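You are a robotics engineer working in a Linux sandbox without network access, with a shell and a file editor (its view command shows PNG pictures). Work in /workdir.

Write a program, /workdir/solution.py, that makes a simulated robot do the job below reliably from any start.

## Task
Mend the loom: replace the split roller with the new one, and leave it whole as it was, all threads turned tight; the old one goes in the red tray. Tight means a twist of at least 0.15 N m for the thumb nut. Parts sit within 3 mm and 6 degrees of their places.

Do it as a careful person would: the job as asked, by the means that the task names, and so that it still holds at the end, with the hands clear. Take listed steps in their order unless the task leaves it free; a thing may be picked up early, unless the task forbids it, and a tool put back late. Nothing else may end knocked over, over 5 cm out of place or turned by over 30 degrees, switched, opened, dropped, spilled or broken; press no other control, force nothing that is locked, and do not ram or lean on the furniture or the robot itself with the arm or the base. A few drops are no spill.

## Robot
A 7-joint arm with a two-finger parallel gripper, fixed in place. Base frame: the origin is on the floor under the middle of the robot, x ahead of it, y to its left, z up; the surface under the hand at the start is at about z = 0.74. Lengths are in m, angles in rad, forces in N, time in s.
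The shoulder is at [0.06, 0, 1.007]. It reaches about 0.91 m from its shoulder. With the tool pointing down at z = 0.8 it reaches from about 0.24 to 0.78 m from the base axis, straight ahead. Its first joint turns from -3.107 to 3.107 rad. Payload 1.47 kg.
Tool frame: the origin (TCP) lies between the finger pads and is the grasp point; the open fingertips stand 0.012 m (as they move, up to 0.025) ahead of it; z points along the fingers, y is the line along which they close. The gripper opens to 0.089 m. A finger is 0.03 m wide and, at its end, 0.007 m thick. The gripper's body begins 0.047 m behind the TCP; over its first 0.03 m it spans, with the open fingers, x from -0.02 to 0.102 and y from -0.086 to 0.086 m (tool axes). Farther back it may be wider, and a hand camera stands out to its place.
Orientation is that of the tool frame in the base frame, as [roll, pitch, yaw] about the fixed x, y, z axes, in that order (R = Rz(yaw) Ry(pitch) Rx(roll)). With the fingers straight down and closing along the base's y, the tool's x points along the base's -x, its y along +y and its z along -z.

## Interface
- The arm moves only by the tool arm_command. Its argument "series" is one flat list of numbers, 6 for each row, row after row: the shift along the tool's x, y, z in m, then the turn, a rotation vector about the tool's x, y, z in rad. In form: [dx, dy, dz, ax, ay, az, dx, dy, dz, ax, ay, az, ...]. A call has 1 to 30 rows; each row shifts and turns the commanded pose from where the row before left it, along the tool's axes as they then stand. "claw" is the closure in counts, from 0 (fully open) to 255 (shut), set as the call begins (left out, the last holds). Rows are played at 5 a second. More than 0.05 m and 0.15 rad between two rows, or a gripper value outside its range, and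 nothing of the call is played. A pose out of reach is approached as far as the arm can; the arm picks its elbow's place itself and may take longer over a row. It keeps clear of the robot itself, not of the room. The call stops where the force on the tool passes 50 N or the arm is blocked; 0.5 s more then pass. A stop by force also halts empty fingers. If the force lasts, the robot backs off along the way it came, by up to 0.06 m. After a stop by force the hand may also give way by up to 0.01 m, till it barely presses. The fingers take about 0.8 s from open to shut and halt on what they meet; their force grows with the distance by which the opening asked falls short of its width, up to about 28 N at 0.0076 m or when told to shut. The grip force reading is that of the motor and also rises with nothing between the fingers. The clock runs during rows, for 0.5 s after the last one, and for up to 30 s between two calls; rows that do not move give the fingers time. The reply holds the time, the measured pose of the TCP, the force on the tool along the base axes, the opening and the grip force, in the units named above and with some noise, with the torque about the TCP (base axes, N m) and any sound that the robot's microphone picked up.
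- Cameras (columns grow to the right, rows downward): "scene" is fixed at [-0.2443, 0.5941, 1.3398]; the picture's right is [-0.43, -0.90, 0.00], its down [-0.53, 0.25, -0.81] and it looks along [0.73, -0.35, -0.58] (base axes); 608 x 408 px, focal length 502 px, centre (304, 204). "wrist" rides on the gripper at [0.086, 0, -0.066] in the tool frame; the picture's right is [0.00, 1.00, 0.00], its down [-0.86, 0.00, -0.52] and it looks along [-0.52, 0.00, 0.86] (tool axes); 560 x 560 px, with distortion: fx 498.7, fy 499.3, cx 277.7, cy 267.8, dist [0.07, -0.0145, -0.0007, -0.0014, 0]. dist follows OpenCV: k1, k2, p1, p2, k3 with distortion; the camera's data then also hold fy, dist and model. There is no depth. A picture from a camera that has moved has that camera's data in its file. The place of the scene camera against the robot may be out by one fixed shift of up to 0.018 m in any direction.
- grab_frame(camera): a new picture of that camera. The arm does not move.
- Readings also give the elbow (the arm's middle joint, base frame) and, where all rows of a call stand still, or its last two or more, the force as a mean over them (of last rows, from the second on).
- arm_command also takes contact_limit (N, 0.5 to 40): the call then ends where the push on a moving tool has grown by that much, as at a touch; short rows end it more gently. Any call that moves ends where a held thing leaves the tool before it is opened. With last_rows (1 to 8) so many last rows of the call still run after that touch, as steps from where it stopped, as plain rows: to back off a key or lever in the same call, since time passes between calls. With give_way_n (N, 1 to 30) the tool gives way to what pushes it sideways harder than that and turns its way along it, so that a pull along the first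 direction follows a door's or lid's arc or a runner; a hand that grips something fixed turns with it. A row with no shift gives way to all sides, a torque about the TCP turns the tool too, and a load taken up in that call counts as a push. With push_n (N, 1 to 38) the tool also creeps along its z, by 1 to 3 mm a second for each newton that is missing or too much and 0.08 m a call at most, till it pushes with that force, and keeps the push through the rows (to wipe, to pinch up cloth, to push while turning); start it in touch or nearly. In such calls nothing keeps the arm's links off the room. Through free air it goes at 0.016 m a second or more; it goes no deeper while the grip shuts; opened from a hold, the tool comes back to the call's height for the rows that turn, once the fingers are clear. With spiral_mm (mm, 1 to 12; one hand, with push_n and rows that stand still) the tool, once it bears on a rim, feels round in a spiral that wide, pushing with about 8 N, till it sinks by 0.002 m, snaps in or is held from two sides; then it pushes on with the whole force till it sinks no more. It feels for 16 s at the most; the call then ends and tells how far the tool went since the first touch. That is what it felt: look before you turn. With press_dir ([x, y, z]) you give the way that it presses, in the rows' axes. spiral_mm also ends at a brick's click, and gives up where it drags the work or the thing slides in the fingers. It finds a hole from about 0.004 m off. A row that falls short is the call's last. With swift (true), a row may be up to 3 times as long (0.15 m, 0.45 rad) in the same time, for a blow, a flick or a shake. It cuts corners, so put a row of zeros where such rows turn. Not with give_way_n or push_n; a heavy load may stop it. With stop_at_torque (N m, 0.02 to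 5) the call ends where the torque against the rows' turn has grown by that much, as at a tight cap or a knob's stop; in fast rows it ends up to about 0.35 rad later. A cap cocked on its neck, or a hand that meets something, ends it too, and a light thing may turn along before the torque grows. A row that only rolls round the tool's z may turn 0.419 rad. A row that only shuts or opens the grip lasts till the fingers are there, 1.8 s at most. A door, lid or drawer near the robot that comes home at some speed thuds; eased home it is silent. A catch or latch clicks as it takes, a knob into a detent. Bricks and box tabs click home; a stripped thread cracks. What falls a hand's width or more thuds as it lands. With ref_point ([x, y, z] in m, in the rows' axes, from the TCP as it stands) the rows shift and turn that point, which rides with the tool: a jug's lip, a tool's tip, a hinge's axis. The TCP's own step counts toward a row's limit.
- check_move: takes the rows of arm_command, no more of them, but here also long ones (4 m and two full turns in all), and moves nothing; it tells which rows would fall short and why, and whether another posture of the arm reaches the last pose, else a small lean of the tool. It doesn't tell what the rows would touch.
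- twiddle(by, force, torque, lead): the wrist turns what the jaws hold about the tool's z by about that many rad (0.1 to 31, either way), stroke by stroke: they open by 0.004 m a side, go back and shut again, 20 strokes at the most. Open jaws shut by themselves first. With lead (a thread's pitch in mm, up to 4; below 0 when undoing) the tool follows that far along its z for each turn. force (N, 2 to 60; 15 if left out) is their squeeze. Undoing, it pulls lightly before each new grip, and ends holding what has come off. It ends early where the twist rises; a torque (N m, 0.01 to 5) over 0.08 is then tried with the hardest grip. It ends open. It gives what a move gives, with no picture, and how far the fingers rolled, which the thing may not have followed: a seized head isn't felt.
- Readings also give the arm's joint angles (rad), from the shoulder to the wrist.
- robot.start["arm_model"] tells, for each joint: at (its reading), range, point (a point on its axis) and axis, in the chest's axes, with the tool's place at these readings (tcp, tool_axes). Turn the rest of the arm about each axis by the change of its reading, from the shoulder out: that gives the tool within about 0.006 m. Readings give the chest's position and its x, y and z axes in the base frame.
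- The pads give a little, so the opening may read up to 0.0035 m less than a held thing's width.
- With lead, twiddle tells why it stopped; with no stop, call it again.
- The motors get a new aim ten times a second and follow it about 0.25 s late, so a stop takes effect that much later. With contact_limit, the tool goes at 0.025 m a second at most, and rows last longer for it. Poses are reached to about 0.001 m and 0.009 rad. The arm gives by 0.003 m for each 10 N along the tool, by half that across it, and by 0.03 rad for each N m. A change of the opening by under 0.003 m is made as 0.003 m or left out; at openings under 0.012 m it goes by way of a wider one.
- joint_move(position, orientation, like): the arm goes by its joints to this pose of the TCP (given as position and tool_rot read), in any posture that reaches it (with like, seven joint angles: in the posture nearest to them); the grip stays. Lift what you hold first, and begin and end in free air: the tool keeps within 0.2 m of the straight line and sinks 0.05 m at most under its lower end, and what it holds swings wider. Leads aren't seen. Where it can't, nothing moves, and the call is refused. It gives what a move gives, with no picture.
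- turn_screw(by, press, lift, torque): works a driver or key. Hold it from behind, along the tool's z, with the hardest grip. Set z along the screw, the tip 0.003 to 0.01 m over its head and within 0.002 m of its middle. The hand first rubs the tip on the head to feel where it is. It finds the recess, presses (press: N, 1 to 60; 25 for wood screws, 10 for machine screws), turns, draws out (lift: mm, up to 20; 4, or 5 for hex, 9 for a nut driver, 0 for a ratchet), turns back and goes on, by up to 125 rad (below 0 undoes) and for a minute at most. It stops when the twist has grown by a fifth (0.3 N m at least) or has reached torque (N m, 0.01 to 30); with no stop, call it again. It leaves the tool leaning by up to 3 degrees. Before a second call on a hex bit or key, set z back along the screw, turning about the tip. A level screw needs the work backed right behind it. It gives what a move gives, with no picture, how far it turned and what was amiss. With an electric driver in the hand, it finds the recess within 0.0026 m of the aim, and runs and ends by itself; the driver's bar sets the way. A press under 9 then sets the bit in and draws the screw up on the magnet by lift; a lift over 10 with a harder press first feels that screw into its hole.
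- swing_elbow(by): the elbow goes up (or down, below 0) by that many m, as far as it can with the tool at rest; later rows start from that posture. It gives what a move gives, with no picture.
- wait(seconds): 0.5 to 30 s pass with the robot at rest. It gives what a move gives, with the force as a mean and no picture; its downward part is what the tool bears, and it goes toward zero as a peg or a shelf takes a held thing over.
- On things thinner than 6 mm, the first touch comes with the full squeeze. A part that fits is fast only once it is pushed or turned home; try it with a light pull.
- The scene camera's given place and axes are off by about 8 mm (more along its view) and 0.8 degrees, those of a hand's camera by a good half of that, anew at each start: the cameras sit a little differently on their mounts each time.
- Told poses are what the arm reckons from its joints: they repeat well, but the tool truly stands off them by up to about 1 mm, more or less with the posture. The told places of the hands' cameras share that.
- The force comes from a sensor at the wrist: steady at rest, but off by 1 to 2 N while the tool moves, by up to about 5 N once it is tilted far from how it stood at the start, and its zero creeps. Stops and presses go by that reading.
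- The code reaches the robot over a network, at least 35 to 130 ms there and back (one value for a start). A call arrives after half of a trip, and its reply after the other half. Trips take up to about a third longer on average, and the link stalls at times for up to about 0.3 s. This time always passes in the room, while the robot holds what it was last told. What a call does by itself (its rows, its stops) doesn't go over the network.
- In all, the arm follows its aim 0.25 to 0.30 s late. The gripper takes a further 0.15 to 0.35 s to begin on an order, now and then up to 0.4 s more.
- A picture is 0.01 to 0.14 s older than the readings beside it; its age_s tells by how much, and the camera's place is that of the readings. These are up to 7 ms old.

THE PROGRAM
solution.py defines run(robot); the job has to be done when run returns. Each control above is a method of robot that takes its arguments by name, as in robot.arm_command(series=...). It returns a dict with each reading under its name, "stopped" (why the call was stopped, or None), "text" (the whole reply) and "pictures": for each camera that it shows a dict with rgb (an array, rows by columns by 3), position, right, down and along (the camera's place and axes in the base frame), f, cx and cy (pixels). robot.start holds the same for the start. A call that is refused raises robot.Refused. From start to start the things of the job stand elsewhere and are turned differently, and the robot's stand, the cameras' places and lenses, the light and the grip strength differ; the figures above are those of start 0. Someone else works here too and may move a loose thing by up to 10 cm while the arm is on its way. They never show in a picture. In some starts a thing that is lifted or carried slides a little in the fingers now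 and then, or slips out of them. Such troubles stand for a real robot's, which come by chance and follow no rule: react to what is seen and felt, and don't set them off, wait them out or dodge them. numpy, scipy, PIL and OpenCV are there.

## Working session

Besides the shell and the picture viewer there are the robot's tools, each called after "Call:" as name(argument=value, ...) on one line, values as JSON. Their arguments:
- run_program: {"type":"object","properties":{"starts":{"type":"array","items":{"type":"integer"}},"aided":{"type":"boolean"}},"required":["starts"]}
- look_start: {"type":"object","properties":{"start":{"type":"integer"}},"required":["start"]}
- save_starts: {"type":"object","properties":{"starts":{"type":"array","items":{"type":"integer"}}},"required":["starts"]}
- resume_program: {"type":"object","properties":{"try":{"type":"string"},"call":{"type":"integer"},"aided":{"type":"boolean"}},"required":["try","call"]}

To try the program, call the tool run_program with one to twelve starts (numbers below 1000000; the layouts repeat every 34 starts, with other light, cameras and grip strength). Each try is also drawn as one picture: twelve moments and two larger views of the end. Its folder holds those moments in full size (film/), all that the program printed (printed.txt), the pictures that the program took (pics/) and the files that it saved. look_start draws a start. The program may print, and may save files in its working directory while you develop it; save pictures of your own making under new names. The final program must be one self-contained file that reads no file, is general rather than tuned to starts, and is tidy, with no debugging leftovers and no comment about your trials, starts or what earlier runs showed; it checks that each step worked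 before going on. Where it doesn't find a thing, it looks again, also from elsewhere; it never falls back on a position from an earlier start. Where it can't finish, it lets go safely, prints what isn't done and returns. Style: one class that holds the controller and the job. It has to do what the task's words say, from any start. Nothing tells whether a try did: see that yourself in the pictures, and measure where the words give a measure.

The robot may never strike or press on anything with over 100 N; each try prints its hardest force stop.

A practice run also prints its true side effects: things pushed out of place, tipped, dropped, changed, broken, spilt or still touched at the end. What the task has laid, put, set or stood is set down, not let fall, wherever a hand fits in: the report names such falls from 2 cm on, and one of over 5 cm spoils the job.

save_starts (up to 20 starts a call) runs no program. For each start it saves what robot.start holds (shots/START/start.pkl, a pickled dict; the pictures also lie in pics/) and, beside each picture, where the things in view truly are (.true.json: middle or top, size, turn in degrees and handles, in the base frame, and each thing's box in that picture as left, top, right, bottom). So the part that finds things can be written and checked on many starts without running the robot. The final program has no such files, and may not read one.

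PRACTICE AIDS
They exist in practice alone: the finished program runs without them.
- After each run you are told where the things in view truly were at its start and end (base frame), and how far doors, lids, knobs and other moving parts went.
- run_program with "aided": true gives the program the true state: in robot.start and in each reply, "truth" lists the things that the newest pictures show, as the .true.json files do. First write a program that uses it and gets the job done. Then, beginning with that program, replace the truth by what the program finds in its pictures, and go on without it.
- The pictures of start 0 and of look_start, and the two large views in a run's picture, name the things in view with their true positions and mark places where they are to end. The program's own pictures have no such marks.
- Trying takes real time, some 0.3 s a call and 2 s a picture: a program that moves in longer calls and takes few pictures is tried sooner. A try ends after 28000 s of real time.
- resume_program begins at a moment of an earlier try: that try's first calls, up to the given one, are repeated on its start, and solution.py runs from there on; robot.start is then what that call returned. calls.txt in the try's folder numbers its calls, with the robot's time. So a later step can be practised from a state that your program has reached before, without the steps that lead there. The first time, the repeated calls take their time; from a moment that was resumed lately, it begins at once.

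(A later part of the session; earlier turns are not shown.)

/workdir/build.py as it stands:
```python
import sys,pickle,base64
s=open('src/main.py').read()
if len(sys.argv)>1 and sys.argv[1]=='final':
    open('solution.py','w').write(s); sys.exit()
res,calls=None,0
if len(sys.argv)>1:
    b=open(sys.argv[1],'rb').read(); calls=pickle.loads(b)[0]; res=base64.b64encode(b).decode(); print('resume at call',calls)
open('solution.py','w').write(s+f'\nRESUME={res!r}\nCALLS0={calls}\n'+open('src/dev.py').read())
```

```bash
cd /workdir && sed -n 420,900p src/main.py
```

```text
        pivot, starts, first_error = levelled(parts[0].pose), [part.pose for part in parts], self.camera_error
        slack, state = np.r_[slack, camera_slack], np.zeros(12)
        free = np.flatnonzero(slack)

        def motion(state):
            return pivot @ pose_of(state[:6]) @ inverse(pivot)

        def misses(state):
            moved, error = motion(state), first_error @ pose_of(state[6:])
            return np.concatenate([
                ((self.project(view, apply(moved, points), view.told @ error) - found) * across).sum(1)
                for view, points, found, across, _ in pairs])

        for number, tolerance in enumerate((4, 3, 3, 2, 2, 1.5, 1.5, 1.2)):
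            sighted, back = [(view, *self.edges(view, parts)) for view in views], inverse(motion(state))
            pairs = [(view, apply(back, points), *self.matches(view, points, ways, tolerance, shift * (number < 2)))
                     for view, points, ways in sighted if len(points) > 20]
            if not pairs:
                return 0.0
            weights = quality = np.concatenate([pair[-1] for pair in pairs])
            miss = misses(state)
            slopes = np.array([misses(state + 1e-5 * np.eye(12)[k]) - miss for k in free]).T * slack[free] / 1e-5
            for _ in range(5):
                weighted = slopes.T * weights / 4
                pull = weighted @ miss + state[free] / slack[free]
                change = -np.linalg.solve(weighted @ slopes + np.eye(len(free)), pull)
                weights = quality / (1 + (2 * (miss + slopes @ change) / tolerance) ** 2)
            state[free] += change * slack[free]
            self.camera_error = first_error @ pose_of(state[6:])
            for part, start in zip(parts, starts):
                part.pose = motion(state) @ start
        return quality.mean()

    def coloured(self, rgb, kind):
        logs, look = np.log(rgb + 8), LOOKS[kind]
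        red, yellow = logs[..., 0] - logs[..., 1], logs[..., 1] - logs[..., 2]
        return (look.red[0] < red) & (red < look.red[1]) & (look.yellow[0] < yellow) & (yellow < look.yellow[1])

    def colour_share(self, view, part):
        """The share of the part's cross-section that shows in its colour."""
        solids = SHAPES[part.kind]
        local = filling(solids, (6, 6, 1)) * [1, 1, 0] + LOOKS[part.kind].level * Z
        points = apply(part.pose, local[distance(solids, local) < -0.5 * MM])
        points = points[self.visible(view, points, self.others(part, self.board))]
        if not len(points):
            return 0.0
        return self.coloured(lookup(view.rgb, self.project(view, points)[None]), part.kind).mean()

    def has_ring(self, view, roller):
        """Whether the brass ring, which is poor in blue, shows round the roller's middle."""
        angles = np.linspace(-0.8, 0.8, 11)
        arcs = [np.c_[14 * np.sin(angles), np.full(11, y), 14 * np.cos(angles)] * MM for y in range(-8, 9)]
        blue = lookup(view.rgb, self.project(view, apply(roller.pose, arcs)))[..., 2] + 8
        return np.median(np.minimum(blue[:-10], blue[10:]) / blue[5:-5], axis=1).max() > 1.15

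    def has_spring(self, view, bar):
        """Whether the steel spring, which is bluer than the wood beside it, shows along the bar."""
        lines = [[(x, y, z) for y in range(-30, 31)] for x, z in ((0, 16), (-6, 12), (6, 12))]
        colours = lookup(view.rgb, self.project(view, apply(bar.pose, np.array(lines) * MM))).mean(1) + 8
        blue = colours[:, 2] / colours[:, 0]
        return blue[0] > 1.1 * blue[1:].min()

    def confirm(self, views, part, slack, shift=12):
        """Fits a single part; if the pictures do not bear it out, it is left where it was and 0 is returned."""
        before = part.pose
        support = self.fit(views, [part], slack, shift)
        if support > 0.33 and self.colour_share(views[-1], part) > 0.4:
            return support
        part.pose = before
        return 0.0

    def guesses(self, view, kind, height, count=3):
        """Level poses at that height, best first, at which the kind's outline and colour suit a picture from above."""
        level, cell, size, camera = LOOKS[kind].level, 1.5 * MM, 190, self.camera(view)
        middle = camera[:3, 3] + camera[:3, 2] * (height + level - camera[2, 3]) / camera[2, 2]
        ticks = np.arange(-size, size + 1) * cell
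        grid = np.stack([*np.meshgrid(ticks, ticks), np.zeros((len(ticks),) * 2)], -1)
        pixels = self.project(view, middle + grid)
        plan, inside = lookup(view.rgb, pixels), self.in_picture(view, pixels)
        down, right = np.gradient(plan @ CONTRAST, axis=(0, 1))
        field = ((right + 1j * down) ** 2).sum(-1) / (plan.mean(-1) + 40) ** 2
        field *= inside / (abs(field) + 0.04 ** 2)
        real, imaginary = (cv2.GaussianBlur(np.float32(layer), (0, 0), 0.8) for layer in (field.real, field.imag))
        colour = self.coloured(plan, kind) & inside
        eye, known = camera[:3, 3], [part for part in self.others() if part.kind == kind]
        colour[colour] = self.visible(view, eye + 2 * (middle + grid[colour] - eye), known)
        colour = colour.astype(np.float32)
        section = [solid._replace(half=solid.half + Z) for solid in SHAPES[kind]
                   if solid.axis != 1 and abs(solid.centre[2] - level) < solid.half[2]] or SHAPES[kind]
        extent = int(max(np.linalg.norm(abs(solid.centre[:2]) + solid.half[:2]) for solid in section) / cell) + 3
        patch = grid[size - extent:size + extent + 1, size - extent:size + extent + 1]
        yaws, scores = np.arange(0, 1 if kind == "nut" else 180, 3) * DEGREE, []
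        for yaw in yaws:
            gap = distance(section, patch @ turn(yaw * Z)) / cell
            down, right = np.gradient(gap)
            rim = np.exp(-gap ** 2) * (right + 1j * down) ** 2
            edge = (cv2.filter2D(real, -1, rim.real) + cv2.filter2D(imaginary, -1, rim.imag)) / abs(rim).sum()
            scores.append(edge * cv2.filter2D(colour, -1, (gap < 0) / (gap < 0).sum()))
        best, which, poses = np.max(scores, axis=0), np.argmax(scores, axis=0), []
        while len(poses) < count and best.max() > 0.1:
            spot = np.unravel_index(np.argmax(best), best.shape)
            poses.append(frame(middle + grid[spot] - level * Z, turn(yaws[which[spot]] * Z)))
            best[np.linalg.norm(grid - grid[spot], axis=-1) < 15 * MM] = 0
        return poses

    def postures(self, kind, pose):
        """The poses, about a level one, in which a part of that kind may have come to rest."""
        if kind == "nut":
            tilts = (0, 26, 52, 71, 90, 112, 134, 156, 180)
            angles = [(yaw, -tilt, 0) for tilt in tilts for yaw in range(0, 360 if tilt % 180 else 1, 30)]
        else:
            pitches = [0] if kind == "tray" else range(-48, 49, 12)
            angles = product([0], pitches, range(-36, 37, 18) if kind == "bar" else [0])
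        middle = frame(LOOKS[kind].level * Z)
        return [pose @ middle @ frame(axes=axes) @ inverse(middle)
                for axes in Rotation.from_euler("ZXY", list(angles), degrees=True).as_matrix()]

    def likeness(self, views, part, pose, shift):
        """A quick measure of how well the pictures show the part in about that pose."""
        part.pose, qualities = pose, [np.zeros(30 * len(views))]
        for view in views:
            points, ways = self.edges(view, [part])
            if len(points) > 20:
                qualities.append(self.matches(view, points, ways, 2, shift)[2])
        return np.concatenate(qualities).mean()

    def readings(self, views, part, seeds, shift):
        """The poses, each with its support, that the pictures bear out for a part near one of the level seeds."""
        postures = [pose for seed in seeds for pose in self.postures(part.kind, seed)]
        postures.sort(key=lambda pose: -self.likeness(views, part, pose, shift))
        height = 20 * MM if len(views) > 1 else 3 * MM
        slack = [10 * MM, 10 * MM, height, 0.15 * (part.kind != "tray"), 0.15 * (part.kind == "bar"), 0.15]
        found = []
        for part.pose in postures[:10]:
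            support = self.confirm(views, part, slack, shift)
            if support:
                if part.kind == "bar" and not self.has_spring(views[-1], part):
                    part.pose = part.pose @ OVERTURN
                self.bed_down(part)
                support = (support + self.confirm(views, part, self.slack(part), shift=2)) / 2
                ringless = part.kind == "roller" and not any(self.has_ring(view, part) for view in views)
                if not ringless and not self.buried(part):
                    found.append((support, part.pose))
        return found

    def recognise(self, views, part):
        """Searches pictures, the last one from above, for a loose part; gives it the pose that fits best, or None."""
        part.pose, stereo = None, len(views) > 1
        heights = [0] if part.kind == "tray" else HANDLING[part.kind].rest + np.array([0, 18, 40, 65]) * MM
        seeds = [pose for height in heights for pose in self.guesses(views[-1], part.kind, self.felt() + height)]
        found = self.readings(views, part, seeds, 22 if stereo else 5)
        if found and stereo and part.kind == "nut":
            # A nut looks much the same from all sides: its tilt shows best once its place is known.
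            head = frame(LOOKS["nut"].level * Z)
            found += self.readings(views, part, [levelled(max(found, key=by_score)[1] @ head) @ inverse(head)], 8)
        part.pose = max([(0.42, None)] + found, key=by_score)[1]
        return part.pose is not None

    def buried(self, part):
        """Whether the part would lie well inside another thing."""
        points = filling(SHAPES[part.kind], (3, 5, 3))
        points = apply(part.pose, points[distance(SHAPES[part.kind], points) < BEVEL])
        over_table = points[:, 2].min() - self.felt() + BOARD_THICKNESS
        return min(over_table, self.room(points, self.others(part))) < -5 * MM

    def bed_down(self, part):
        """Lays a part that is seen nearly at rest on the felt, the table or the loom's base exactly there."""
        middle, rest = frame(LOOKS[part.kind].level * Z), LOOKS[part.kind].level
        pose, tilt = part.pose @ middle, tilt_of(part.pose)
        if part.kind == "nut":
            if abs(self.rest_of(part) * DEGREE - tilt) < 0.2:
                tilt = self.rest_of(part) * DEGREE
            pose = frame(pose[:3, 3], turn((heading(pose[:3, 2]) - np.pi / 2) * Z) @ turn(-tilt * X))
            part.pose, rest = pose @ inverse(middle), head_height(tilt)
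        elif tilt < 0.05 and part.kind != "roller":
            pose = levelled(pose)
        else:
            return
        for height in self.felt() + rest + np.array([0, -BOARD_THICKNESS, LOOM_BASE]):
            if abs(pose[2, 3] - height) < 3.5 * MM:
                part.pose = lifted(pose, height - pose[2, 3]) @ inverse(middle)

    def rest_of(self, part):
        return min(RESTS[part.kind], key=lambda tilt: abs(tilt * DEGREE - tilt_of(part.pose)))

    def slack(self, part):
        """How far a loose part may be off; a roller also rests askew, on a batten or over the board's edge."""
        askew = part.kind == "roller"
        return [8 * MM, 8 * MM, (1.5 if askew else 0.1) * MM, 0.01 * askew, 0, 0.1]

    # ---------------------------------------------------------------- moving

    def tool(self):
        return frame(self.reading["position"], Rotation.from_euler("xyz", self.reading["tool_rot"]).as_matrix())

    def outward(self, point):
        return heading(point - self.shoulder)

    def wrist(self, pose):
        """Where the wrist joint is with the tool at this pose; it stands off the tool's axis toward the shoulder."""
        flange = pose[:3, 3] - self.hand_length * pose[:3, 2]
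        return flange + self.hand_offset * unit(np.cross(pose[:3, 2], np.cross(self.shoulder - flange, pose[:3, 2])))

    def spare_reach(self, pose):
        """How much the arm could still stretch, or fold, with the tool at this pose."""
        span = np.linalg.norm(self.wrist(pose) - self.shoulder)
        return min(self.arm_length - span, span - 0.22)

    def play(self, rows, **options):
        """Plays rows of any number; tells whether all ran. Raises Trouble if a held part gets lost."""
        done, start, wanted = True, self.aim, self.aim
        for first in range(0, len(rows), 30):
            series = []
            for row in rows[first:first + 30]:
                # The arm takes four decimals: what a row loses by that is made up in the next.
                wanted = wanted @ pose_of(np.array(row))
                rounded = row_of(inverse(self.aim) @ wanted).round(4)
                self.aim = self.aim @ pose_of(rounded)
                series += rounded.tolist()
            self.reading = self.robot.arm_command(series=series, **options)
            lag = self.lag()
            if self.reading["stopped"] or np.linalg.norm(lag[:3]) > 5 * MM or np.linalg.norm(lag[3:]) > 0.04:
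                # After a touch the arm's aim stays on the line of the rows; after other stops it is where the tool is.
                way = unit((self.aim - start)[:3, 3])
                on_line = frame(way * (way @ (self.tool() - start)[:3, 3])) @ start
                touched = "force on the tool changed" in str(self.reading["stopped"])
                self.aim, done = on_line if touched else self.tool(), False
                break
        if self.held:
            self.held.pose = self.tool() @ self.in_hand
            if self.reading["grip_width"] < 2.5 * MM:
                part, self.held = self.held, None
                part.lost = True
                raise Trouble(f"the {part.name} slipped out of the fingers")
        return done

    def coordinates(self, pose, roll=0.0):
        """Place, lean and yaw of a tool pose; the yaw is counted on as the last joint, now at roll, would turn."""
        lean = unit(np.cross(-Z, pose[:3, 2])) * np.arccos(np.clip(-pose[2, 2], -1, 1))
        near = self.outward(pose[:3, 3]) - roll
        return np.r_[pose[:3, 3], lean, near + wrap(heading(turn(-lean) @ pose[:3, 0]) - near)]

    def rows_through(self, goals, stride=0.03):
        """Rows that lead straight from goal to goal and come to rest at each corner."""
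        here, rows = self.coordinates(self.aim, self.reading["joint angles"][6]), []
        for goal in goals:
            there = self.coordinates(goal)
            if np.allclose(goal[:3, :3], turn(here[3:6]) @ downward(here[6]), atol=0.2):
                there[6] = here[6] + wrap(there[6] - here[6])
            change = there - here
            length = max(np.linalg.norm(change[:3]) / stride, (np.linalg.norm(change[3:6]) + abs(change[6])) / 0.14)
            if length > 0.2 or goal is goals[-1]:
                poses = [frame(c[:3], turn(c[3:6]) @ downward(c[6])) for c in np.linspace(here, there, int(length) + 2)]
                rows += [STILL] * bool(rows) + [row_of(inverse(a) @ b) for a, b in zip(poses, poses[1:])]
                here = there
        return rows

    def lag(self):
        return row_of(inverse(self.aim) @ self.tool())

    def move(self, *goals, stride=0.03, **options):
        """Goes through free air. A small miss there corrects the reckoning slowly, a lasting large one at once."""
        if not self.play(self.rows_through(goals, stride), **options):
            raise Trouble(f"the arm did not arrive: {self.reading['stopped'] or 'out of reach'}")
        if np.linalg.norm(self.lag()[:3]) > 2 * MM:
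            self.play([STILL])
        if np.linalg.norm(self.lag()[:3]) > 2 * MM:
            self.aim = self.tool()
            self.play(self.rows_through(goals[-1:]))
        self.aim = self.aim @ pose_of(self.lag() / 6)

    def pulled_in(self, pose):
        """This pose or, if it is out of reach, one a little nearer to the robot."""
        inward = unit((self.shoulder - pose[:3, 3]) * [1, 1, 0])
        poses = [frame(step * inward) @ pose for step in np.arange(0, 60, 3) * MM]
        return max(poses, key=lambda pose: min(self.spare_reach(pose), 8 * MM))

    def hand_and_load(self):
        """Points of the hand and of what it holds, in the tool's frame."""
        points = hand_points(self.reading["grip_width"], 0)
        if self.held:
            points = np.vstack([points, apply(self.in_hand, filling(SHAPES[self.held.kind], (3, 9, 3)))])
        return points

    def raised(self, pose):
        """The nearest pose in reach above this one at which the hand and its load pass over all things."""
        tops = [part.pose[2, 3] + abs(part.pose[2, :3]) @ EXTENTS[part.kind]
                for part in self.others(self.held) if part.seat is None and not part.lost]
        height = max([self.felt() + LOOM_HEIGHT] + tops) + 15 * MM
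        return self.pulled_in(lifted(pose, max(0, height - apply(pose, self.hand_and_load())[:, 2].min())))

    def early_descent(self, goal):
        """The first pose on the way to the goal from which the rest of the way is clear at the goal's height."""
        back, points, first = (self.aim - goal)[:3, 3] * [1, 1, 0], self.hand_and_load(), goal
        for pose in [frame(share * back) @ goal for share in np.linspace(0, 1, 21)]:
            if min(self.spare_reach(pose), self.clearance(apply(pose, points), 10 * MM, self.held)) < 9 * MM:
                break
            first = pose
        return first

    def travel(self, goal, low=False, **options):
        """Goes to the goal over all things; with low, it comes down as early as it can."""
        descent = self.early_descent(goal) if low else goal
        self.move(self.raised(self.aim), self.raised(descent), descent, goal, **options)

    def straighten(self):
        """Takes the arm, high over the table, to a posture with its rolling joints far from their stops."""
        self.play(self.rows_through([lifted(self.raised(self.aim), 0.08)]))
        yaw = float(self.outward(self.aim[:3, 3]))
        place = np.r_[self.shoulder[:2] + 0.5 * turn(yaw * Z)[:2, 0], self.felt() + 0.32]
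        with suppress(self.robot.Refused):
            self.reading = self.robot.joint_move(position=place.tolist(), orientation=[np.pi, 0, yaw],
                                                 like=[yaw, 0.2, 0, 1.6, 0, 1.3, 0])
        self.aim = self.tool()

    def unwind(self):
        """Raises an elbow that has drifted aside, and straightens an arm that has wound itself up."""
        def drift():
            return abs(np.array(self.reading["joint angles"])[[2, 4]]).max()

        if drift() > 0.5:
            self.reading = self.robot.swing_elbow(by=0.2)
        if drift() > 1.4:
            self.straighten()

    def claw(self, opening):
        return int(round(255 * (1 - opening / FULL_OPENING)))

    def feel(self, goal, stride, limit=3.0):
        """Moves gently toward goal; tells whether something stood in the way, so that a second try got no farther."""
        way = unit(goal[:3, 3] - self.aim[:3, 3])
        for _ in range(5):
            before = self.tool()
            if self.play(self.rows_through([goal], stride), contact_limit=limit):
                return False
            if (self.tool() - before)[:3, 3] @ way < 0.4 * MM:
                break
        return True

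    def look(self, target, range_=0.42, yaw=None, tilt=CAMERA_TILT):
        """Aims the camera at a point, with the hand leaning as little as the reach allows, and takes a picture."""
        sideways = unit(np.cross(target - self.shoulder, Z))
        yaw = self.outward(target) if yaw is None else yaw
        for more, lean in product((0, 0.06, 0.12), sorted(np.arange(-0.6, 0.9, 0.04), key=abs)):
            axes = turn(lean * sideways) @ downward(yaw) @ turn(tilt * Y)
            pose = frame(target - axes @ apply(self.mount, (range_ + more) * Z), axes)
            if self.spare_reach(pose) > 0.02 and self.clearance(apply(pose, hand_points(FULL_OPENING, 0)), 0.03) > 0.02:
                self.move(self.raised(self.aim), pose, pose, claw=0)
                return self.snap()
        raise Trouble("there is no pose in reach from which to look")

    # ---------------------------------------------------------------- finding

    def find_board(self):
        """Places the green board roughly, by the scene camera, with its y pointing away from the robot."""
        picture = self.robot.start["pictures"]["scene"]
        for _ in range(3):
            rgb = cv2.GaussianBlur(picture["rgb"].astype(np.float32), (0, 0), 1.2)
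            green = np.log(rgb + 8) @ [-0.65, 1, -0.35] * (rgb.max(2) < 235)
            mask = (green > np.percentile(green, [50, 97]).mean()).astype(np.uint8)
            mask = cv2.morphologyEx(mask, cv2.MORPH_OPEN, np.ones((3, 3)))
            _, labels, stats, _ = cv2.connectedComponentsWithStats(mask)
            areas = np.r_[0, stats[1:, cv2.CC_STAT_AREA]]
            rows, columns = np.nonzero(areas[labels] > 0.08 * areas.max())
            rays = np.c_[columns - picture["cx"], rows - picture["cy"], np.full(len(rows), picture["f"])]
            rays = rays @ self.told_camera(picture)[:3, :3].T
            points = picture["position"] + rays * (self.felt() - picture["position"][2]) / rays[:, 2:]
            centre, size, angle = cv2.minAreaRect(points[:, :2].astype(np.float32))
            if 0.5 < max(size) < 0.8 and 0.2 < min(size) < 0.4:
                centre, yaw = np.r_[centre, self.felt()], (angle + 90 * (size[0] < size[1])) * DEGREE
                yaw += np.pi * (np.sin(self.outward(centre) - yaw) < 0)
                self.board = self.add("board", "board", frame(centre, turn(yaw * Z)))
                return
            self.move(self.raised(frame(0.15 * Z - 0.1 * Y) @ self.aim))
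            picture = self.robot.grab_frame(camera="scene")["pictures"]["scene"]
        raise Trouble("the green board is not to be seen")

    def overviews(self, first=None):
        """Yields pictures from above: of a given point, then of the board, then of the table round it."""
        if first is not None:
            yield self.look(first, 0.36)
        spots = [(0.22, 0.04), (0, 0.04), (-0.24, 0.04), (-0.42, 0), (-0.26, 0.18), (0, 0.18), (0.26, 0.18),
                 (0.42, 0), (0.22, -0.14), (0, -0.14), (-0.24, -0.14)]
        for x, y in spots:
            yield self.look(apply(self.board.pose, (x, y, 0)), yaw=heading(self.board.pose[:3, 1]))

    def place_loom(self, pose):
        self.loom.pose = pose
        for part in self.assembly()[1:]:
            part.pose = pose @ part.seat

    def recognise_loom(self, view):
        """Places the loom, pointing roughly as before, by a pair of thumb nuts that shows in the picture."""
        before, parts, eye = self.loom.pose, self.assembly(), self.camera(view)[:3, 3]
        height, found = self.felt() + NUT_SEAT[2], [(0.5, before)]
        for part in parts:
            part.pose = None
        nuts = [pose[:3, 3] for pose in self.guesses(view, "nut", height, count=6)]
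        for (first, second), end in product(permutations(nuts, 2), SIDES):
            across = second - first
            scale = 2 * NUT_SEAT[1] / np.linalg.norm(across)
            if abs(scale - 1) < 0.15 and across @ before[:3, 1] > 0:
                pair = frame(eye + scale * ((first + second) / 2 - eye), turn((heading(across) - np.pi / 2) * Z))
                self.place_loom(pair @ frame(-NUT_SEAT * [end, 0, 1]))
                found.append((self.fit([view], parts, [5 * MM, 5 * MM, 10 * MM, 0, 0, 0.03], 10), self.loom.pose))
        self.place_loom(max(found, key=by_score)[1])
        return self.loom.pose is not before

    def track_loom(self, view):
        """Brings the loom's pose up to date; raises Trouble if the picture does not show it near where it was."""
        before = self.loom.pose
        if self.fit([view], self.assembly(), [5 * MM, 5 * MM, 0.1 * MM, 0, 0, 0.03], shift=22) < 0.3:
            self.place_loom(before)
            self.loom.lost = True
            raise Trouble("the loom is not where it was")

    def find_loom(self, views=()):
        """Searches these pictures, then new ones, for the loom; returns how much higher it looks than it stands."""
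        felt = self.felt()
        for view in chain(views, self.overviews(self.loom.pose[:3, 3])):
            if self.recognise_loom(view):
                rise, self.loom.lost = self.felt() - felt, False
                self.place_loom(lifted(self.loom.pose, -rise))
                return rise
        raise Trouble("the loom is not to be found")

    def examine(self, part):
        """Looks closely, from several sides, at where the part seems to be; tells whether it is there."""
        target = apply(part.pose, LOOKS[part.kind].level * Z)
        sides = [(side * np.pi / 2, 0) for side in SIDES if part is not self.tray] + [(0, CAMERA_TILT)]
        return self.recognise([self.look(target, 0.27, self.outward(target) + yaw, tilt) for yaw, tilt in sides], part)

    def find(self, part):
        """Searches for a loose part: where it was last, then all over the board and round it."""
        last = None if part.pose is None else np.r_[part.pose[:2, 3], self.felt()]
        part.pose, part.lost = None, True
        for view in self.overviews(last):
            if self.recognise([view], part) and self.examine(part):
                part.lost = False
                return
        raise Trouble(f"the {part.name} is not to be found")

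    def refresh(self, part):
        """Makes sure of where a loose part is."""
        last = part.pose
        if not self.examine(part):
            part.pose = last
            self.find(part)

    def darkness(self, views, end):
        """How much darker the roller at that end of the loom is than the bare wood of the cheeks beside it."""
        def brightness(points):
            points = apply(self.loom.pose, np.array(points) * [end, 1, 1] * MM)
            greys = [lookup(view.rgb, self.project(view, points)[None])[0, self.visible(view, points, self.assembly())]
                     for view in views]
            return np.log(np.median(np.vstack(greys)))

        cheeks = product((132, 142), (-58, -52, 52, 58), [62])
        roller = product((117, 120, 123), range(-36, 37, 8), [55])
        return brightness(list(cheeks)) - brightness(list(roller))

    def survey(self):
        """Finds all things, and works out from several sides of the loom how the camera truly sits on the hand."""
        self.parts, self.loom, self.camera_error = [], None, np.eye(4)
        self.find_board()
        self.straighten()
        self.loom = self.add("loom", "frame", self.board.pose)
        rollers = {end: self.add("roller", "roller", seat=frame(ROLLER_SEAT * [end, 1, 1])) for end in SIDES}
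        self.bars = {end: self.add("spring bar", "bar", seat=frame(BAR_SEAT * [end, 1, 1])) for end in SIDES}
        self.nuts = {(end, side): self.add("thumb nut", "nut", seat=frame(NUT_SEAT * [end, side, 1]))
                     for end, side in product(SIDES, SIDES)}
        overviews = self.overviews()
        views = [next(overviews) for _ in range(3)]
        self.camera_error = frame(self.find_loom([views[1], views[0], views[2]]) * Z)
        self.end = max(SIDES, key=lambda end: self.darkness(views, end))
        target = self.bars[self.end].pose[:3, 3]
        sides = [(np.pi / 2, 0), (0, CAMERA_TILT), (0, 0.1), (-np.pi / 2, 0)]
        close = [self.look(target, 0.22, heading(self.board.pose[:3, 1]) + yaw, tilt) for yaw, tilt in sides]
        camera_slack = [5 * MM] * 3 + [0.01] * 3
        if self.fit(views + close, self.assembly(), [0.02, 0.02, 0.01, 0, 0, 0.05], 100, camera_slack) < 0.5:
            raise Trouble("the loom does not look the same from all sides")
```

```bash
cd /workdir && sed -n 900,1230p src/main.py
```

```text
            raise Trouble("the loom does not look the same from all sides")
        self.board.pose[2, 3] = self.felt()
        self.fit(views, [self.board], [0.03, 0.03, 0, 0, 0, 0.03], shift=50)
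        self.old = rollers[self.end]
        self.old.name = "split roller"
        self.tray, self.new = self.add("tray", "tray"), self.add("new roller", "roller")
        if not any(self.recognise([view], self.tray) for view in views):
            self.find(self.tray)
        if not (any(self.recognise([view], self.new) for view in views[::-1]) and self.examine(self.new)):
            self.find(self.new)
        self.new.home = self.old.home

    def check(self, view, part):
        """Brings a part's pose up to date; raises Trouble if the picture does not show it near where it was."""
        if part.seat is not None:
            self.track_loom(view)
        elif not self.confirm([view], part, self.slack(part)):
            part.lost = True
            raise Trouble(f"the {part.name} is not where it was")

    def sits(self, view, part, seat):
        """Whether the picture shows the part at that seat in the loom."""
        before, part.pose = part.pose, self.loom.pose @ seat
        support = self.confirm([view], part, [2 * MM, 2 * MM, 2 * MM, 0.03, 0, 0.03], shift=4)
        miss = row_of(inverse(self.loom.pose @ seat) @ part.pose)
        part.pose = before
        return bool(support) and np.all(abs(miss[:3]) < np.array([2.5, 3.5, 2.5]) * MM)

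    def relocate(self, part):
        """Finds a lost part again; it may have fallen into its seat."""
        if part is self.loom:
            self.find_loom()
            return
        taken = any(other.seat is not None and other.home is part.home for other in self.others(part))
        if part.home is not None and not taken:
            seat = lifted(part.home, THREAD_TURNS * LEAD * (part.kind == "nut"))
            last, part.pose = part.pose, None
            view = self.look(apply(self.loom.pose, seat[:3, 3]), 0.22, tilt=0.2)
            part.pose = last
            self.track_loom(view)
            if self.sits(view, part, seat):
                part.seat, part.pose, part.lost = seat, self.loom.pose @ seat, False
                return
        self.find(part)

    # ---------------------------------------------------------------- choosing grasps

    def grip_of(self, kind, pitch, depth, offset=0, play=16):
        """The tool's pose in the part's frame, pitched about the line along which the fingers close."""
        handling, axes = HANDLING[kind], downward(np.pi / 2) @ turn(pitch * DEGREE * Y)
        cost = abs(pitch) / 8 + abs(offset) / 16 + (handling.depths[0] - depth) / 3 + (play < 16) / 2
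        if kind != "roller":
            depth -= 15 * abs(np.sin(pitch * DEGREE))
        spot = handling.level * Z + offset * MM * Y
        pose = frame(spot - (finger_reach(handling.width) - depth * MM) * axes[:, 2], axes)
        return Grip(cost, pose, handling.width + play * MM)

    def equivalents(self, kind, pose):
        """The poses, each with a cost, in which a part looks the same as in this one."""
        if kind == "roller":
            across = unit(np.cross(pose[:3, 1], Z))
            pose = frame(pose[:3, 3], np.column_stack([across, pose[:3, 1], np.cross(across, pose[:3, 1])]))
            return [(abs(roll) / 8, pose @ spin(yaw * Z) @ spin(roll * DEGREE * Y))
                    for roll in range(-32, 33, 4) for yaw in (0, np.pi)]
        step = 180 if kind == "bar" else 30 if abs(pose[2, 2]) > 0.99 else 360
        return [(0, pose @ spin(yaw * DEGREE * Z)) for yaw in range(0, 360, step)]

    def awkwardness(self, tool, points, part):
        """What it costs to work with the tool at this pose: infinite if it is out of reach or meets something."""
        above = lifted(tool, HANDLING[part.kind].entry + 12 * MM)
        spare = min(self.spare_reach(pose) for pose in (tool, tool @ CLEAR, above))
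        roll = abs(self.coordinates(tool)[6] - self.outward(tool[:3, 3]))
        # Leaning far outward, the hand would pass through the line of the forearm and flip the wrist.
        lean = tool[:2, 2] @ unit((tool[:3, 3] - self.shoulder)[:2])
        if spare < 6 * MM or roll > 2.75 or lean > 0.6 or self.wrist(tool)[2] < self.felt() + 0.1:
            return np.inf
        room = self.clearance(np.vstack([apply(tool, points), apply(tool @ HOVER, points)]), 5 * MM, part)
        if room < -0.5 * MM:
            return np.inf
        failures = sum(np.allclose(tool[:3], pose[:3], atol=[0.2, 0.2, 0.2, 5 * MM]) for pose in self.failed)
        return roll / 3 + max(0, 2 - spare / (10 * MM)) + 5 - room / MM + 5 * failures

    def easiest(self, part, grip, poses, limit=np.inf):
        """Of the part's poses, each with a cost, the one that is cheapest with this grip: its cost and the pose."""
        points, best = hand_points(grip.opening, HANDLING[part.kind].width), (limit, None)
        options = [(cost + more, twin) for cost, pose in poses for more, twin in self.equivalents(part.kind, pose)]
        for cost, pose in sorted(options, key=by_score):
            if cost < best[0]:
                best = min(best, (cost + self.awkwardness(pose @ grip.pose, points, part), pose), key=by_score)
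        return best

    def grips(self, kind):
        handling = HANDLING[kind]
        choices = product(handling.pitches, handling.depths, handling.offsets, (16, 8))
        return [self.grip_of(kind, *choice) for choice in choices]

    def tipping_grips(self, nut, target):
        """Grips on a tipped nut with which it can be turned back to that tilt (degrees), the fingers off the ground."""
        tilt, handling, grips = tilt_of(nut.pose), HANDLING["nut"], []
        change = round(tilt / DEGREE - target)
        head = inverse(nut.pose) @ levelled(nut.pose @ frame(handling.level * Z))
        choices = product((90, 270), range(-28, 67, 4)) if change else product(range(0, 360, 15), (0, 14, -14, 28))
        for (yaw, first), shift, play in product(choices, np.arange(-12, 13, 3) * MM, (16, 8)):
            last = first + change * np.sign(180 - yaw)
            ends = ((head_height(tilt), first * DEGREE), (head_height(target * DEGREE), last * DEGREE))
            depth = min((level - 1.5 * MM + shift * np.sin(pitch) - 15 * MM * abs(np.sin(pitch))) / np.cos(pitch)
                        for level, pitch in ends)
            if depth > 0 and -28 <= last <= 66:
                axes = downward(yaw * DEGREE) @ turn(first * DEGREE * Y)
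                pose = head @ frame(axes @ [shift, 0, depth - finger_reach(handling.width)], axes)
                cost = max(abs(first), abs(last)) / 15 + (shift / (7 * MM)) ** 2 + max(0, 2 - depth / (3 * MM))
                grips.append(Grip(cost + (play < 16), pose, handling.width + play * MM))
        return grips

    def plan(self, part, goals, grips):
        """The grip that best suits both the part's place and one of the goals, with the pose to take it in, or None."""
        best = np.inf, None
        for grip in sorted(grips, key=lambda grip: grip.cost):
            here, pose = self.easiest(part, grip, [(grip.cost, part.pose)], best[0])
            if pose is not None:
                cost, goal = self.easiest(part, grip, [(here + cost, goal) for cost, goal in goals], best[0])
                if goal is not None:
                    best = cost, (grip, pose)
        return best[1]

    def parking(self, part):
        """Free places on the board's near edge, or the loom's base for an upright long part; near is cheap."""
        points, rest = filling(SHAPES[part.kind], (5, 5, 2)), HANDLING[part.kind].rest
        spots = [(self.board.pose @ frame((x, -0.1, rest), turn(np.pi / 2 * Z)), self.board)
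                 for x in np.arange(-0.26, 0.27, 0.02)]
        if part.kind != "nut" and not self.rest_of(part):
            spots.append((lifted(self.loom.pose, LOOM_BASE + rest), self.loom))
        rooms = [self.room(apply(pose, points), self.others(part, self.board, ground)) for pose, ground in spots]
        return [(np.linalg.norm((pose - part.pose)[:2, 3]) / 0.05 + 10 * (room < 25 * MM), pose)
                for (pose, _), room in zip(spots, rooms) if room > 10 * MM]

    def tipped_parking(self, part, tilt):
        """The free places for a part that is to lie at that tilt (degrees); a nut may point any way."""
        if not tilt:
            return self.parking(part)
        height, step = (head_height, 30) if part.kind == "nut" else (bar_height, 180)
        tipped = frame(height(tilt * DEGREE) * Z, turn(-tilt * DEGREE * X)) @ frame(-HANDLING[part.kind].level * Z)
        turns = [spin(yaw * DEGREE * Z) for yaw in range(0, 360 if tilt < 175 else 1, step)]
        return [(cost, pose @ way @ tipped) for cost, pose in self.parking(part)[::2] for way in turns]

    def righting(self, part):
        """Tilts (degrees) to lay a fallen part at next, the most useful first, each with the grips for it."""
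        tilt = tilt_of(part.pose) / DEGREE
        if part.kind == "nut" and tilt > 20:
            targets = [stage for stage in NUT_STAGES if 15 < tilt - stage < 85] + [tilt]
            return [(target, self.tipping_grips(part, target)) for target in targets]
        slanted = [self.grip_of("bar", pitch, 1.5) for pitch in (45, 38)]
        if part.kind == "bar" and self.rest_of(part) == 180:
            return [(target, [grip._replace(pose=OVERTURN @ grip.pose) for grip in grips])
                    for target, grips in ((90, slanted), (180, self.grips("bar")))]
        return [(0, slanted if part.kind == "bar" and tilt > 60 else self.grips(part.kind))]

    def plan_rescue(self, part):
        """Free places for a fallen part, and the plan to take it there, or None."""
        for tilt, grips in self.righting(part):
            places = self.tipped_parking(part, tilt)
            chosen = self.plan(part, places, grips)
            if chosen:
                break
        return places, chosen

    def in_tray(self):
        return [(abs(x) / 10, self.tray.pose @ frame(np.array([x, 0, 18]) * MM)) for x in (0, -12, 12)]

    # ---------------------------------------------------------------- handling

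    def approach(self, part, grip, goal):
        """Hovers with open fingers over the goal and, unless the part is hidden, checks that it is there."""
        self.grip = grip
        self.travel(self.pulled_in(goal @ HOVER), claw=self.claw(grip.opening))
        view, points = self.snap(), apply(part.pose, filling(SHAPES[part.kind], (3, 3, 2)))
        in_sight, unhidden = (self.visible(view, points, parts).sum() for parts in ([], self.others(part, self.board)))
        if part.seat is not None or unhidden > 0.6 * in_sight:
            self.check(view, part)

    def reach_in(self, part, goal):
        self.move(goal @ CLEAR)
        self.feel(goal, 3 * MM)
        if np.linalg.norm(self.tool()[:3, 3] - goal[:3, 3]) > 3.5 * MM:
            part.lost = part.seat is None
            self.failed.append(goal)
            raise Trouble(f"the fingers met something on their way to the {part.name}")

    def close_on(self, part):
        self.play([STILL], claw=255)
        tipped = part.kind == "nut" and tilt_of(part.pose) > 0.3
        if not -(11 if tipped else 3) * MM < self.reading["grip_width"] - HANDLING[part.kind].width < 2 * MM:
            part.lost = part.seat is None
            self.failed.append(self.aim)
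            raise Trouble(f"the fingers did not close on the {part.name}")

    def hold(self, part):
        """Notes that the part now rides in the fingers, which have centred it between them."""
        seen = row_of(self.grip.pose @ inverse(self.tool()) @ part.pose)
        self.in_hand = inverse(self.grip.pose) @ pose_of(seen * [0, 1, 1, 1, 0, 0])
        self.held, part.seat = part, None
        if part.kind == "nut" and tilt_of(part.pose) < 0.1:
            self.measure_grip(self.snap())

    def take(self, part, chosen):
        """Grips a part as planned and lifts it clear."""
        if not chosen:
            part.lost = part.seat is None
            raise Trouble(f"there is no way to grip the {part.name}")
        grip, planned = chosen
        twin = inverse(part.pose) @ planned
        self.approach(part, grip, planned @ grip.pose)
        pose = part.pose @ twin
        self.reach_in(part, pose @ grip.pose)
        self.close_on(part)
        entry = HANDLING[part.kind].entry * (part.seat is not None)
        part.pose = pose
        self.hold(part)
        if self.feel(lifted(self.aim, entry + 8 * MM), 4 * MM, limit=5):
            raise Trouble(f"the {part.name} does not come up")

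    def roll_aside(self, roller):
        """Rolls a roller that lies too close to something toward free ground, under the tips of the shut fingers."""
        across, points = unit(np.cross(roller.pose[:3, 1], Z)), apply(roller.pose, filling(SHAPES["roller"], (3, 9, 3)))
        way = max(across, -across, key=lambda way: self.room(points + 11 * MM * way, self.others(roller, self.board)))
        top = roller.pose[:3, 3] + (HANDLING["roller"].rest + finger_reach(0)) * Z + 4 * MM * way
        tool = frame(top, downward(heading(across * np.sign(across @ (top - self.shoulder)))))
        self.travel(self.raised(tool), claw=255)
        if self.feel(lifted(tool, -5 * MM), 1.2 * MM) and self.tool()[2, 3] < top[2] + 5 * MM:
            self.play(self.rows_through([frame(22 * MM * way) @ self.aim], 2 * MM), push_n=3)
        self.aim = self.tool()
        self.move(lifted(self.aim, 15 * MM), stride=5 * MM)

    def pick(self, part, goals, grips=None):
        """Takes up a part with a grip that suits the goals; if there is none, it is first moved to a handier place."""
        grips = grips or self.grips(part.kind)
        chosen = self.plan(part, goals, grips)
        if not chosen:
            handier = self.plan(part, self.parking(part), self.grips(part.kind))
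            if not handier and part.kind == "roller" and part.seat is None:
                self.roll_aside(part)
            self.take(part, handier)
            self.set_down(self.parking(part))
            chosen = self.plan(part, goals, grips)
        self.take(part, chosen)

    def measure_grip(self, view):
        """Measures in a picture how the held part sits in the fingers; returns how far off the reckoning was."""
        part, before, fits = self.held, self.in_hand, []
        long = part.kind != "nut"
        slack = [0.5 * MM, 5 * MM, 5 * MM * long, 0.2 * long, 0, 0.005 * long]
        for slide in np.arange(-48, 49, 12) * MM if long else [0]:
            part.pose = view.tool @ before @ frame(slide * Y)
            fits.append((self.fit([view], [part], slack, shift=40) + 0.08 * (slide == 0), part.pose))
        part.pose = max(fits, key=by_score)[1]
        self.in_hand = inverse(view.tool) @ part.pose
        return np.linalg.norm((self.in_hand - before)[:3, 3])

    def check_grip(self, view):
        """Raises Trouble if the held part has slid too far to be put in; a nut hardly shows which way it slid."""
        part = self.held
        slid = self.measure_grip(view) > (1.3 if part.kind == "nut" else 12) * MM
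        if slid or self.reading["grip_width"] < HANDLING[part.kind].width - 3 * MM:
            raise Trouble(f"the {part.name} has slid in the fingers")

    def easiest_goal(self, goals):
        goal = self.easiest(self.held, self.grip._replace(pose=inverse(self.in_hand)), goals)[1]
        if goal is None:
            raise Trouble(f"the {self.held.name} cannot be put in place as it is held")
        return goal

    def carry(self, goal, height, low=False):
        """Carries the held part to that height over the goal and takes a picture."""
        self.travel(lifted(goal, height) @ inverse(self.in_hand), low)
        return self.snap()

    def let_go(self):
        self.held = None
        self.play([STILL], claw=self.claw(self.grip.opening))
        above = self.pulled_in(self.aim @ HOVER)
        self.move(self.aim @ CLEAR, above, above)

    def set_down(self, goals):
        """Lowers the held part at one of the goals till it rests, and lets go."""
        part, goal = self.held, self.easiest_goal(goals)
        view = self.carry(goal, 30 * MM, low=part.kind == "roller")
        if part.kind != "nut":
            self.measure_grip(view)
        above = goal @ inverse(self.in_hand)
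        rests = self.feel(lifted(above, 6 * MM), 3 * MM) or self.feel(lifted(above, -12 * MM), 1.2 * MM)
        if not rests or self.tool()[2, 3] > above[2, 3] + 15 * MM:
            raise Trouble(f"the {part.name} did not come to rest where it should")
        self.let_go()
        part.pose = goal
        may_topple = part.kind == "nut" and tilt_of(goal) > 0.7
        part.lost = may_topple or not self.confirm([self.snap()], part, self.slack(part), shift=22)

    def insert(self, goal):
        """Lowers the held part into its place in the loom, and checks by its depth that it has gone in."""
        part, entry = self.held, HANDLING[self.held.kind].entry
        seat = inverse(self.loom.pose) @ goal
        for probe in PROBES:
            if not probe.any():
                view = self.carry(self.loom.pose @ seat, entry + 12 * MM)
                self.check_grip(view)
                self.track_loom(view)
            goal = self.loom.pose @ seat @ frame(probe) @ inverse(self.in_hand)
            self.move(lifted(goal, entry + 5 * MM), lifted(goal, entry + 5 * MM))
            touched = self.feel(lifted(goal, -6 * MM), 0.7 * MM if part.kind == "nut" else 1.3 * MM)
            if touched and self.tool()[2, 3] < goal[2, 3] + min(entry / 2, 8 * MM):
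                return
            self.move(lifted(goal, entry + 5 * MM), stride=10 * MM)
        raise Trouble(f"the {part.name} does not go into its place")

    # ---------------------------------------------------------------- turning nuts

    def nut_pose(self, place, roll):
        """The pose of an upright nut in which the gripping hand's camera stands at roll from straight outward."""
        return frame(place, turn((self.outward(place) + roll - np.pi / 2) * Z))

    def stroke_for(self, nut):
        """The hand's pitch (degrees) and the sweep (rad) with which the nut can be turned on its stud."""
        place = apply(self.loom.pose, nut.home[:3, 3] + 25 * MM * Z)
        for pitch, sweep in STROKES:
            tools = [self.nut_pose(place, side * sweep * DEGREE / 2) @ self.nut_grip(pitch, 0).pose for side in SIDES]
            if min(self.spare_reach(tool) for tool in tools) > 10 * MM:
                return pitch, sweep * DEGREE
        raise Trouble("a thumb nut is out of reach")

    def nut_grip(self, pitch, rise):
        """A grip for turning a nut that stands so high over its seat; it keeps the fingertips well above the spring."""
```

```bash
cd /workdir && sed -n 1230,1510p src/main.py
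```

```text
        """A grip for turning a nut that stands so high over its seat; it keeps the fingertips well above the spring."""
        depth = min(2 + rise / MM + 9 * np.sin(pitch * DEGREE), HANDLING["nut"].depths[0])
        return self.grip_of("nut", pitch, depth, offset=6 * bool(pitch), play=12)

    def rise(self, nut):
        return nut.seat[2, 3] - nut.home[2, 3]

    def roll(self, nut):
        return self.coordinates(self.tool(), self.reading["joint angles"][6])[6] - self.outward(nut.pose[:3, 3])

    def screw_rows(self, angle, rise, pace=0.41):
        """Rows that turn the hand about the axis of the nut that it grips, anticlockwise from above."""
        leans = abs(self.grip.pose[2, 2]) < 0.9999
        count = int(abs(angle) / (min(pace, 0.14) if leans else pace)) + 1
        screw = frame(rise / count * Z, turn(angle / count * Z))
        return [row_of(inverse(self.grip.pose) @ screw @ self.grip.pose)] * count

    def twist(self, nut, angle, pace=0.41, **options):
        """Turns the gripped nut along its thread; returns how far it got."""
        before = self.roll(nut)
        self.play(self.screw_rows(angle, LEAD * angle / FULL_TURN, pace), **options)
        turned = self.roll(nut) - before
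        if nut.seat is not None:
            nut.seat = lifted(nut.seat, LEAD * turned / FULL_TURN)
            nut.seat[2, 3] = np.clip(nut.seat[2, 3], nut.home[2, 3], nut.home[2, 3] + THREAD_TURNS * LEAD)
            nut.pose = self.loom.pose @ nut.seat
        return turned

    def grip_nut(self, nut, pitch, roll):
        """Comes to a nut on its stud and grips it, with the hand at that roll."""
        grip = self.nut_grip(pitch, self.rise(nut))
        self.approach(nut, grip, self.nut_pose(nut.pose[:3, 3], roll) @ grip.pose)
        self.stud = nut.pose[:2, 3]
        self.reach_in(nut, self.nut_pose(nut.pose[:3, 3], roll) @ grip.pose)
        self.idle_torque = self.reading["ft_torque"][2]
        self.close_on(nut)

    def regrip(self, nut, pitch, roll):
        """Lets go of the nut, turns the hand above it to that roll and grips it again.

        The hand keeps to one axis unless the nut is clearly off it: following each picture would walk the loom along.
        """
        self.play([STILL], claw=self.claw(self.grip.opening))
        up = np.r_[12 * MM * self.grip.pose[2, :3], 0, 0, 0]
        self.play([up] + self.screw_rows(roll - self.roll(nut), 0) + [STILL])
        self.track_loom(self.snap())
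        if np.linalg.norm(nut.pose[:2, 3] - self.stud) > 3.5 * MM:
            self.stud = nut.pose[:2, 3]
        self.grip = self.nut_grip(pitch, self.rise(nut))
        self.move(self.nut_pose(np.r_[self.stud, nut.pose[2, 3]], roll) @ self.grip.pose, stride=6 * MM)
        self.idle_torque = self.reading["ft_torque"][2]
        self.close_on(nut)

    def held_by_thread(self):
        """Pulls lightly on the gripped nut; if it does not come, the hand goes back down."""
        before = self.aim
        if self.feel(lifted(before, 5 * MM), 0.6 * MM):
            self.play(self.rows_through([before]))
            return True
        return False

    def unscrew(self, nut):
        """Turns a nut till it comes off its stud, and holds it."""
        pitch, sweep = self.stroke_for(nut)
        self.grip_nut(nut, pitch, -sweep / 2)
        for _ in range(int((THREAD_TURNS + 4) * FULL_TURN / sweep)):
            if self.twist(nut, sweep) < sweep / 2:
                raise Trouble("the thumb nut does not turn")
            if self.rise(nut) > (THREAD_TURNS - 0.1) * LEAD and not self.held_by_thread():
                self.held, self.in_hand, nut.seat = nut, inverse(self.grip.pose), None
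                self.move(lifted(self.aim, 8 * MM))
                return
            self.regrip(nut, pitch, -sweep / 2)
        raise Trouble("the thumb nut does not come off")

    def start_thread(self, nut, sweep):
        """Sets the held nut on its stud and turns it till the thread holds it."""
        seat = lifted(nut.home, THREAD_TURNS * LEAD)
        for _ in range(3):
            self.insert(self.nut_pose(apply(self.loom.pose, seat[:3, 3]), sweep / 2))
            turned = self.twist(nut, -sweep, stop_at_torque=0.15)
            if self.held_by_thread():
                self.held, nut.seat = None, lifted(seat, LEAD * turned / FULL_TURN)
                nut.pose = self.loom.pose @ nut.seat
                self.stud = nut.pose[:2, 3]
                return
            self.move(lifted(self.aim, 8 * MM))
        raise Trouble("the thumb nut's thread does not take")

    def nip(self, nut):
        """Turns on in small steps for as long as the nut resists; returns the twist that it has taken."""
        twists = []
        while len(twists) < 3 or (twists[-1] > 0.06 and len(twists) < 10):
            self.twist(nut, -0.045)
            twists.append(self.reading["ft_torque"][2] - self.idle_torque)
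            if twists[-1] > TIGHT + 0.03 or (len(twists) > 1 and min(twists[-2:]) > TIGHT):
                return twists[-1]
        return np.median(twists[-4:])

    def tighten(self, nut, pitch, sweep):
        """Runs the gripped nut down, briskly while it is far from its seat, and nips it up."""
        for _ in range(80):
            left = self.roll(nut) + sweep / 2
            if left < 0.15:
                self.regrip(nut, pitch, sweep / 2)
                left = sweep
            to_seat = self.rise(nut) / LEAD * FULL_TURN - 1.5
            if to_seat > 0.5:
                self.twist(nut, -min(left, to_seat), stop_at_torque=0.12)
            else:
                self.twist(nut, -left, pace=0.1, stop_at_torque=0.12)
            twist = self.nip(nut) if self.reading["stopped"] else 0.0
            if twist > 0.8 * TIGHT:
                print(f"A thumb nut is tight at {twist:.2f} N m.")
                return
        raise Trouble("the thumb nut does not get tight")

    # ---------------------------------------------------------------- the job

    def lay_aside(self, part):
        """Lays a part that has fallen on something, or tipped over, upright in a free place."""
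        bar = self.bars[self.end]
        for _ in range(8):
            if part.lost:
                self.find(part)
            height = part.pose[2, 3] - HANDLING[part.kind].rest
            if tilt_of(part.pose) < 0.02 and min(abs(height - level) for level in self.grounds(part)) < 2 * MM:
                return
            self.unwind()
            places, chosen = self.plan_rescue(part)
            if not chosen and bar.seat is not None and all(self.nuts[self.end, side].seat is None for side in SIDES):
                self.take_off(bar)
            else:
                self.take(part, chosen)
                self.set_down(places)
        raise Trouble(f"the {part.name} does not stay upright")

    def grounds(self, part):
        return [self.felt(), self.felt() - BOARD_THICKNESS] + [self.felt() + LOOM_BASE] * (part.kind == "bar")

    def take_off(self, part):
        """Takes a nut or the bar off the loom and lays it aside."""
        if part.seat is not None:
            if part.kind == "nut":
                self.unscrew(part)
            else:
                self.pick(part, self.parking(part))
            self.set_down(self.parking(part))
        self.lay_aside(part)

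    def scrap(self, roller):
        """Lays a roller in the tray, unless it is there."""
        self.refresh(self.tray)
        if not self.lies_in_tray(roller):
            self.pick(roller, self.in_tray())
            self.set_down(self.in_tray())
            self.refresh(self.tray)
        self.check(self.snap(), roller)
        if not self.lies_in_tray(roller):
            raise Trouble(f"the {roller.name} is not in the tray")
        roller.lost = False

    def lies_in_tray(self, roller):
        ends = apply(inverse(self.tray.pose) @ roller.pose, [-64 * MM * Y, 64 * MM * Y])
        return np.all(abs(ends) < np.array([47, 84, 24]) * MM)

    def put_in(self, part):
        """Puts the roller or the bar in its place in the loom."""
        if part.seat is None and part.kind == "bar":
            self.lay_aside(part)
        if part.seat is None:
            self.pick(part, [(0, self.loom.pose @ part.home)])
            self.insert(self.easiest_goal([(0, self.loom.pose @ part.home)]))
            self.let_go()
            part.lost, view = True, self.snap()
            part.pose = self.loom.pose @ part.home
            self.track_loom(view)
            if not self.sits(view, part, part.home):
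                raise Trouble(f"the {part.name} does not sit right")
            part.seat, part.lost = part.home, False

    def fasten(self, nut):
        """Puts a nut on its stud, unless it is there, and turns it tight."""
        pitch, sweep = self.stroke_for(nut)
        if nut.seat is None:
            self.lay_aside(nut)
            self.put_in(self.bars[self.end])
            on_stud = self.loom.pose @ lifted(nut.home, THREAD_TURNS * LEAD)
            self.pick(nut, [(0, on_stud)], [self.nut_grip(pitch, np.inf)])
            self.start_thread(nut, sweep)
            self.regrip(nut, pitch, sweep / 2)
        else:
            self.grip_nut(nut, pitch, min(sweep / 2, 1.0))
        self.tighten(nut, pitch, sweep)
        self.let_go()
        view = self.snap()
        self.track_loom(view)
        if not self.sits(view, nut, nut.home):
            self.take_off(nut)
            raise Trouble("the thumb nut jammed before it was down on the bar")
        nut.seat = nut.home

    def inspect(self):
        """Looks once more at the tray and the mended end, which leaves the hand high above them."""
        self.scrap(self.old)
        view = self.look(self.bars[self.end].pose[:3, 3], 0.27, tilt=0.2)
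        self.track_loom(view)
        wrong = [part.name for part in (self.new, self.bars[self.end], *(self.nuts[self.end, side] for side in SIDES))
                 if not self.sits(view, part, part.home)]
        if wrong:
            raise Trouble("not seen in place: " + ", ".join(wrong))

    def stand_clear(self):
        """Sets down what the hand holds, in a free place or else right here, opens it and lifts it clear."""
        self.aim = self.tool()
        if self.held:
            with suppress(Trouble):
                self.move(lifted(self.aim, 10 * MM))
                self.unwind()
                self.set_down(self.tipped_parking(self.held, self.rest_of(self.held)))
        if self.held:
            self.held.lost = True
            self.feel(lifted(self.aim, self.felt() - self.aim[2, 3]), 3 * MM)
            self.let_go()
        elif self.grip and self.aim[2, 3] < self.felt() + LOOM_HEIGHT + 30 * MM:
            self.let_go()
        self.unwind()
        self.move(self.raised(self.aim))

    def persist(self, action, *parts):
        """Does a step; after trouble it stands clear, finds what is lost and tries again."""
        trouble = None
        for _ in range(ATTEMPTS):
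            try:
                if trouble:
                    self.stand_clear()
                if action != self.survey:
                    self.unwind()
                    for part in self.parts:
                        if part.lost:
                            self.relocate(part)
                return action(*parts)
            except (Trouble, self.robot.Refused) as latest:
                trouble = latest
                print(f"Trying again: {trouble}.")
        raise trouble

    def mend(self):
        left = ["find the loom and its parts", "mend the loom"]
        try:
            self.persist(self.survey)
            bar = self.bars[self.end]
            order = SIDES if self.loom.pose[:3, 1] @ self.loom.pose[:3, 3] > 0 else SIDES[::-1]
            near, far, other_near, other_far = (self.nuts[end, side] for end in (self.end, -self.end) for side in order)
            steps = [("take off the near thumb nut", self.take_off, near),
                     ("take off the far thumb nut", self.take_off, far),
                     ("take off the spring bar", self.take_off, bar),
                     ("lay the split roller in the tray", self.scrap, self.old),
                     ("put in the new roller", self.put_in, self.new),
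                     ("put back the spring bar", self.put_in, bar),
                     ("screw on the far thumb nut", self.fasten, far),
                     ("screw on the near thumb nut", self.fasten, near),
                     ("tighten the near thumb nut at the other end", self.fasten, other_near),
                     ("tighten the far thumb nut at the other end", self.fasten, other_far),
                     ("check the result", self.inspect)]
            for number, (_, action, *parts) in enumerate(steps):
                left = [title for title, *_ in steps[number:]]
                self.persist(action, *parts)
            print("The loom is mended.")
        except (Trouble, self.robot.Refused) as trouble:
            print(f"Stopped: {trouble}. Not done: {'; '.join(left)}.")
            try:
                self.stand_clear()
            except (Trouble, self.robot.Refused) as trouble:
                print(f"The hand is not clear: {trouble}.")


def run(robot):
    LoomMender(robot).mend()
```

```bash
cd /workdir && cp src/main.py src/main_v8.py && python build.py final && python -c "import ast;ast.parse(open('solution.py').read())" && grep -n -i "truth\|open(\|pickle\|start0\|trial" solution.py; python -m pyflakes solution.py 2>&1 | head; cmp solution.py src/main.py && echo same
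```

```text
python3.13: No module named pyflakes
same
```

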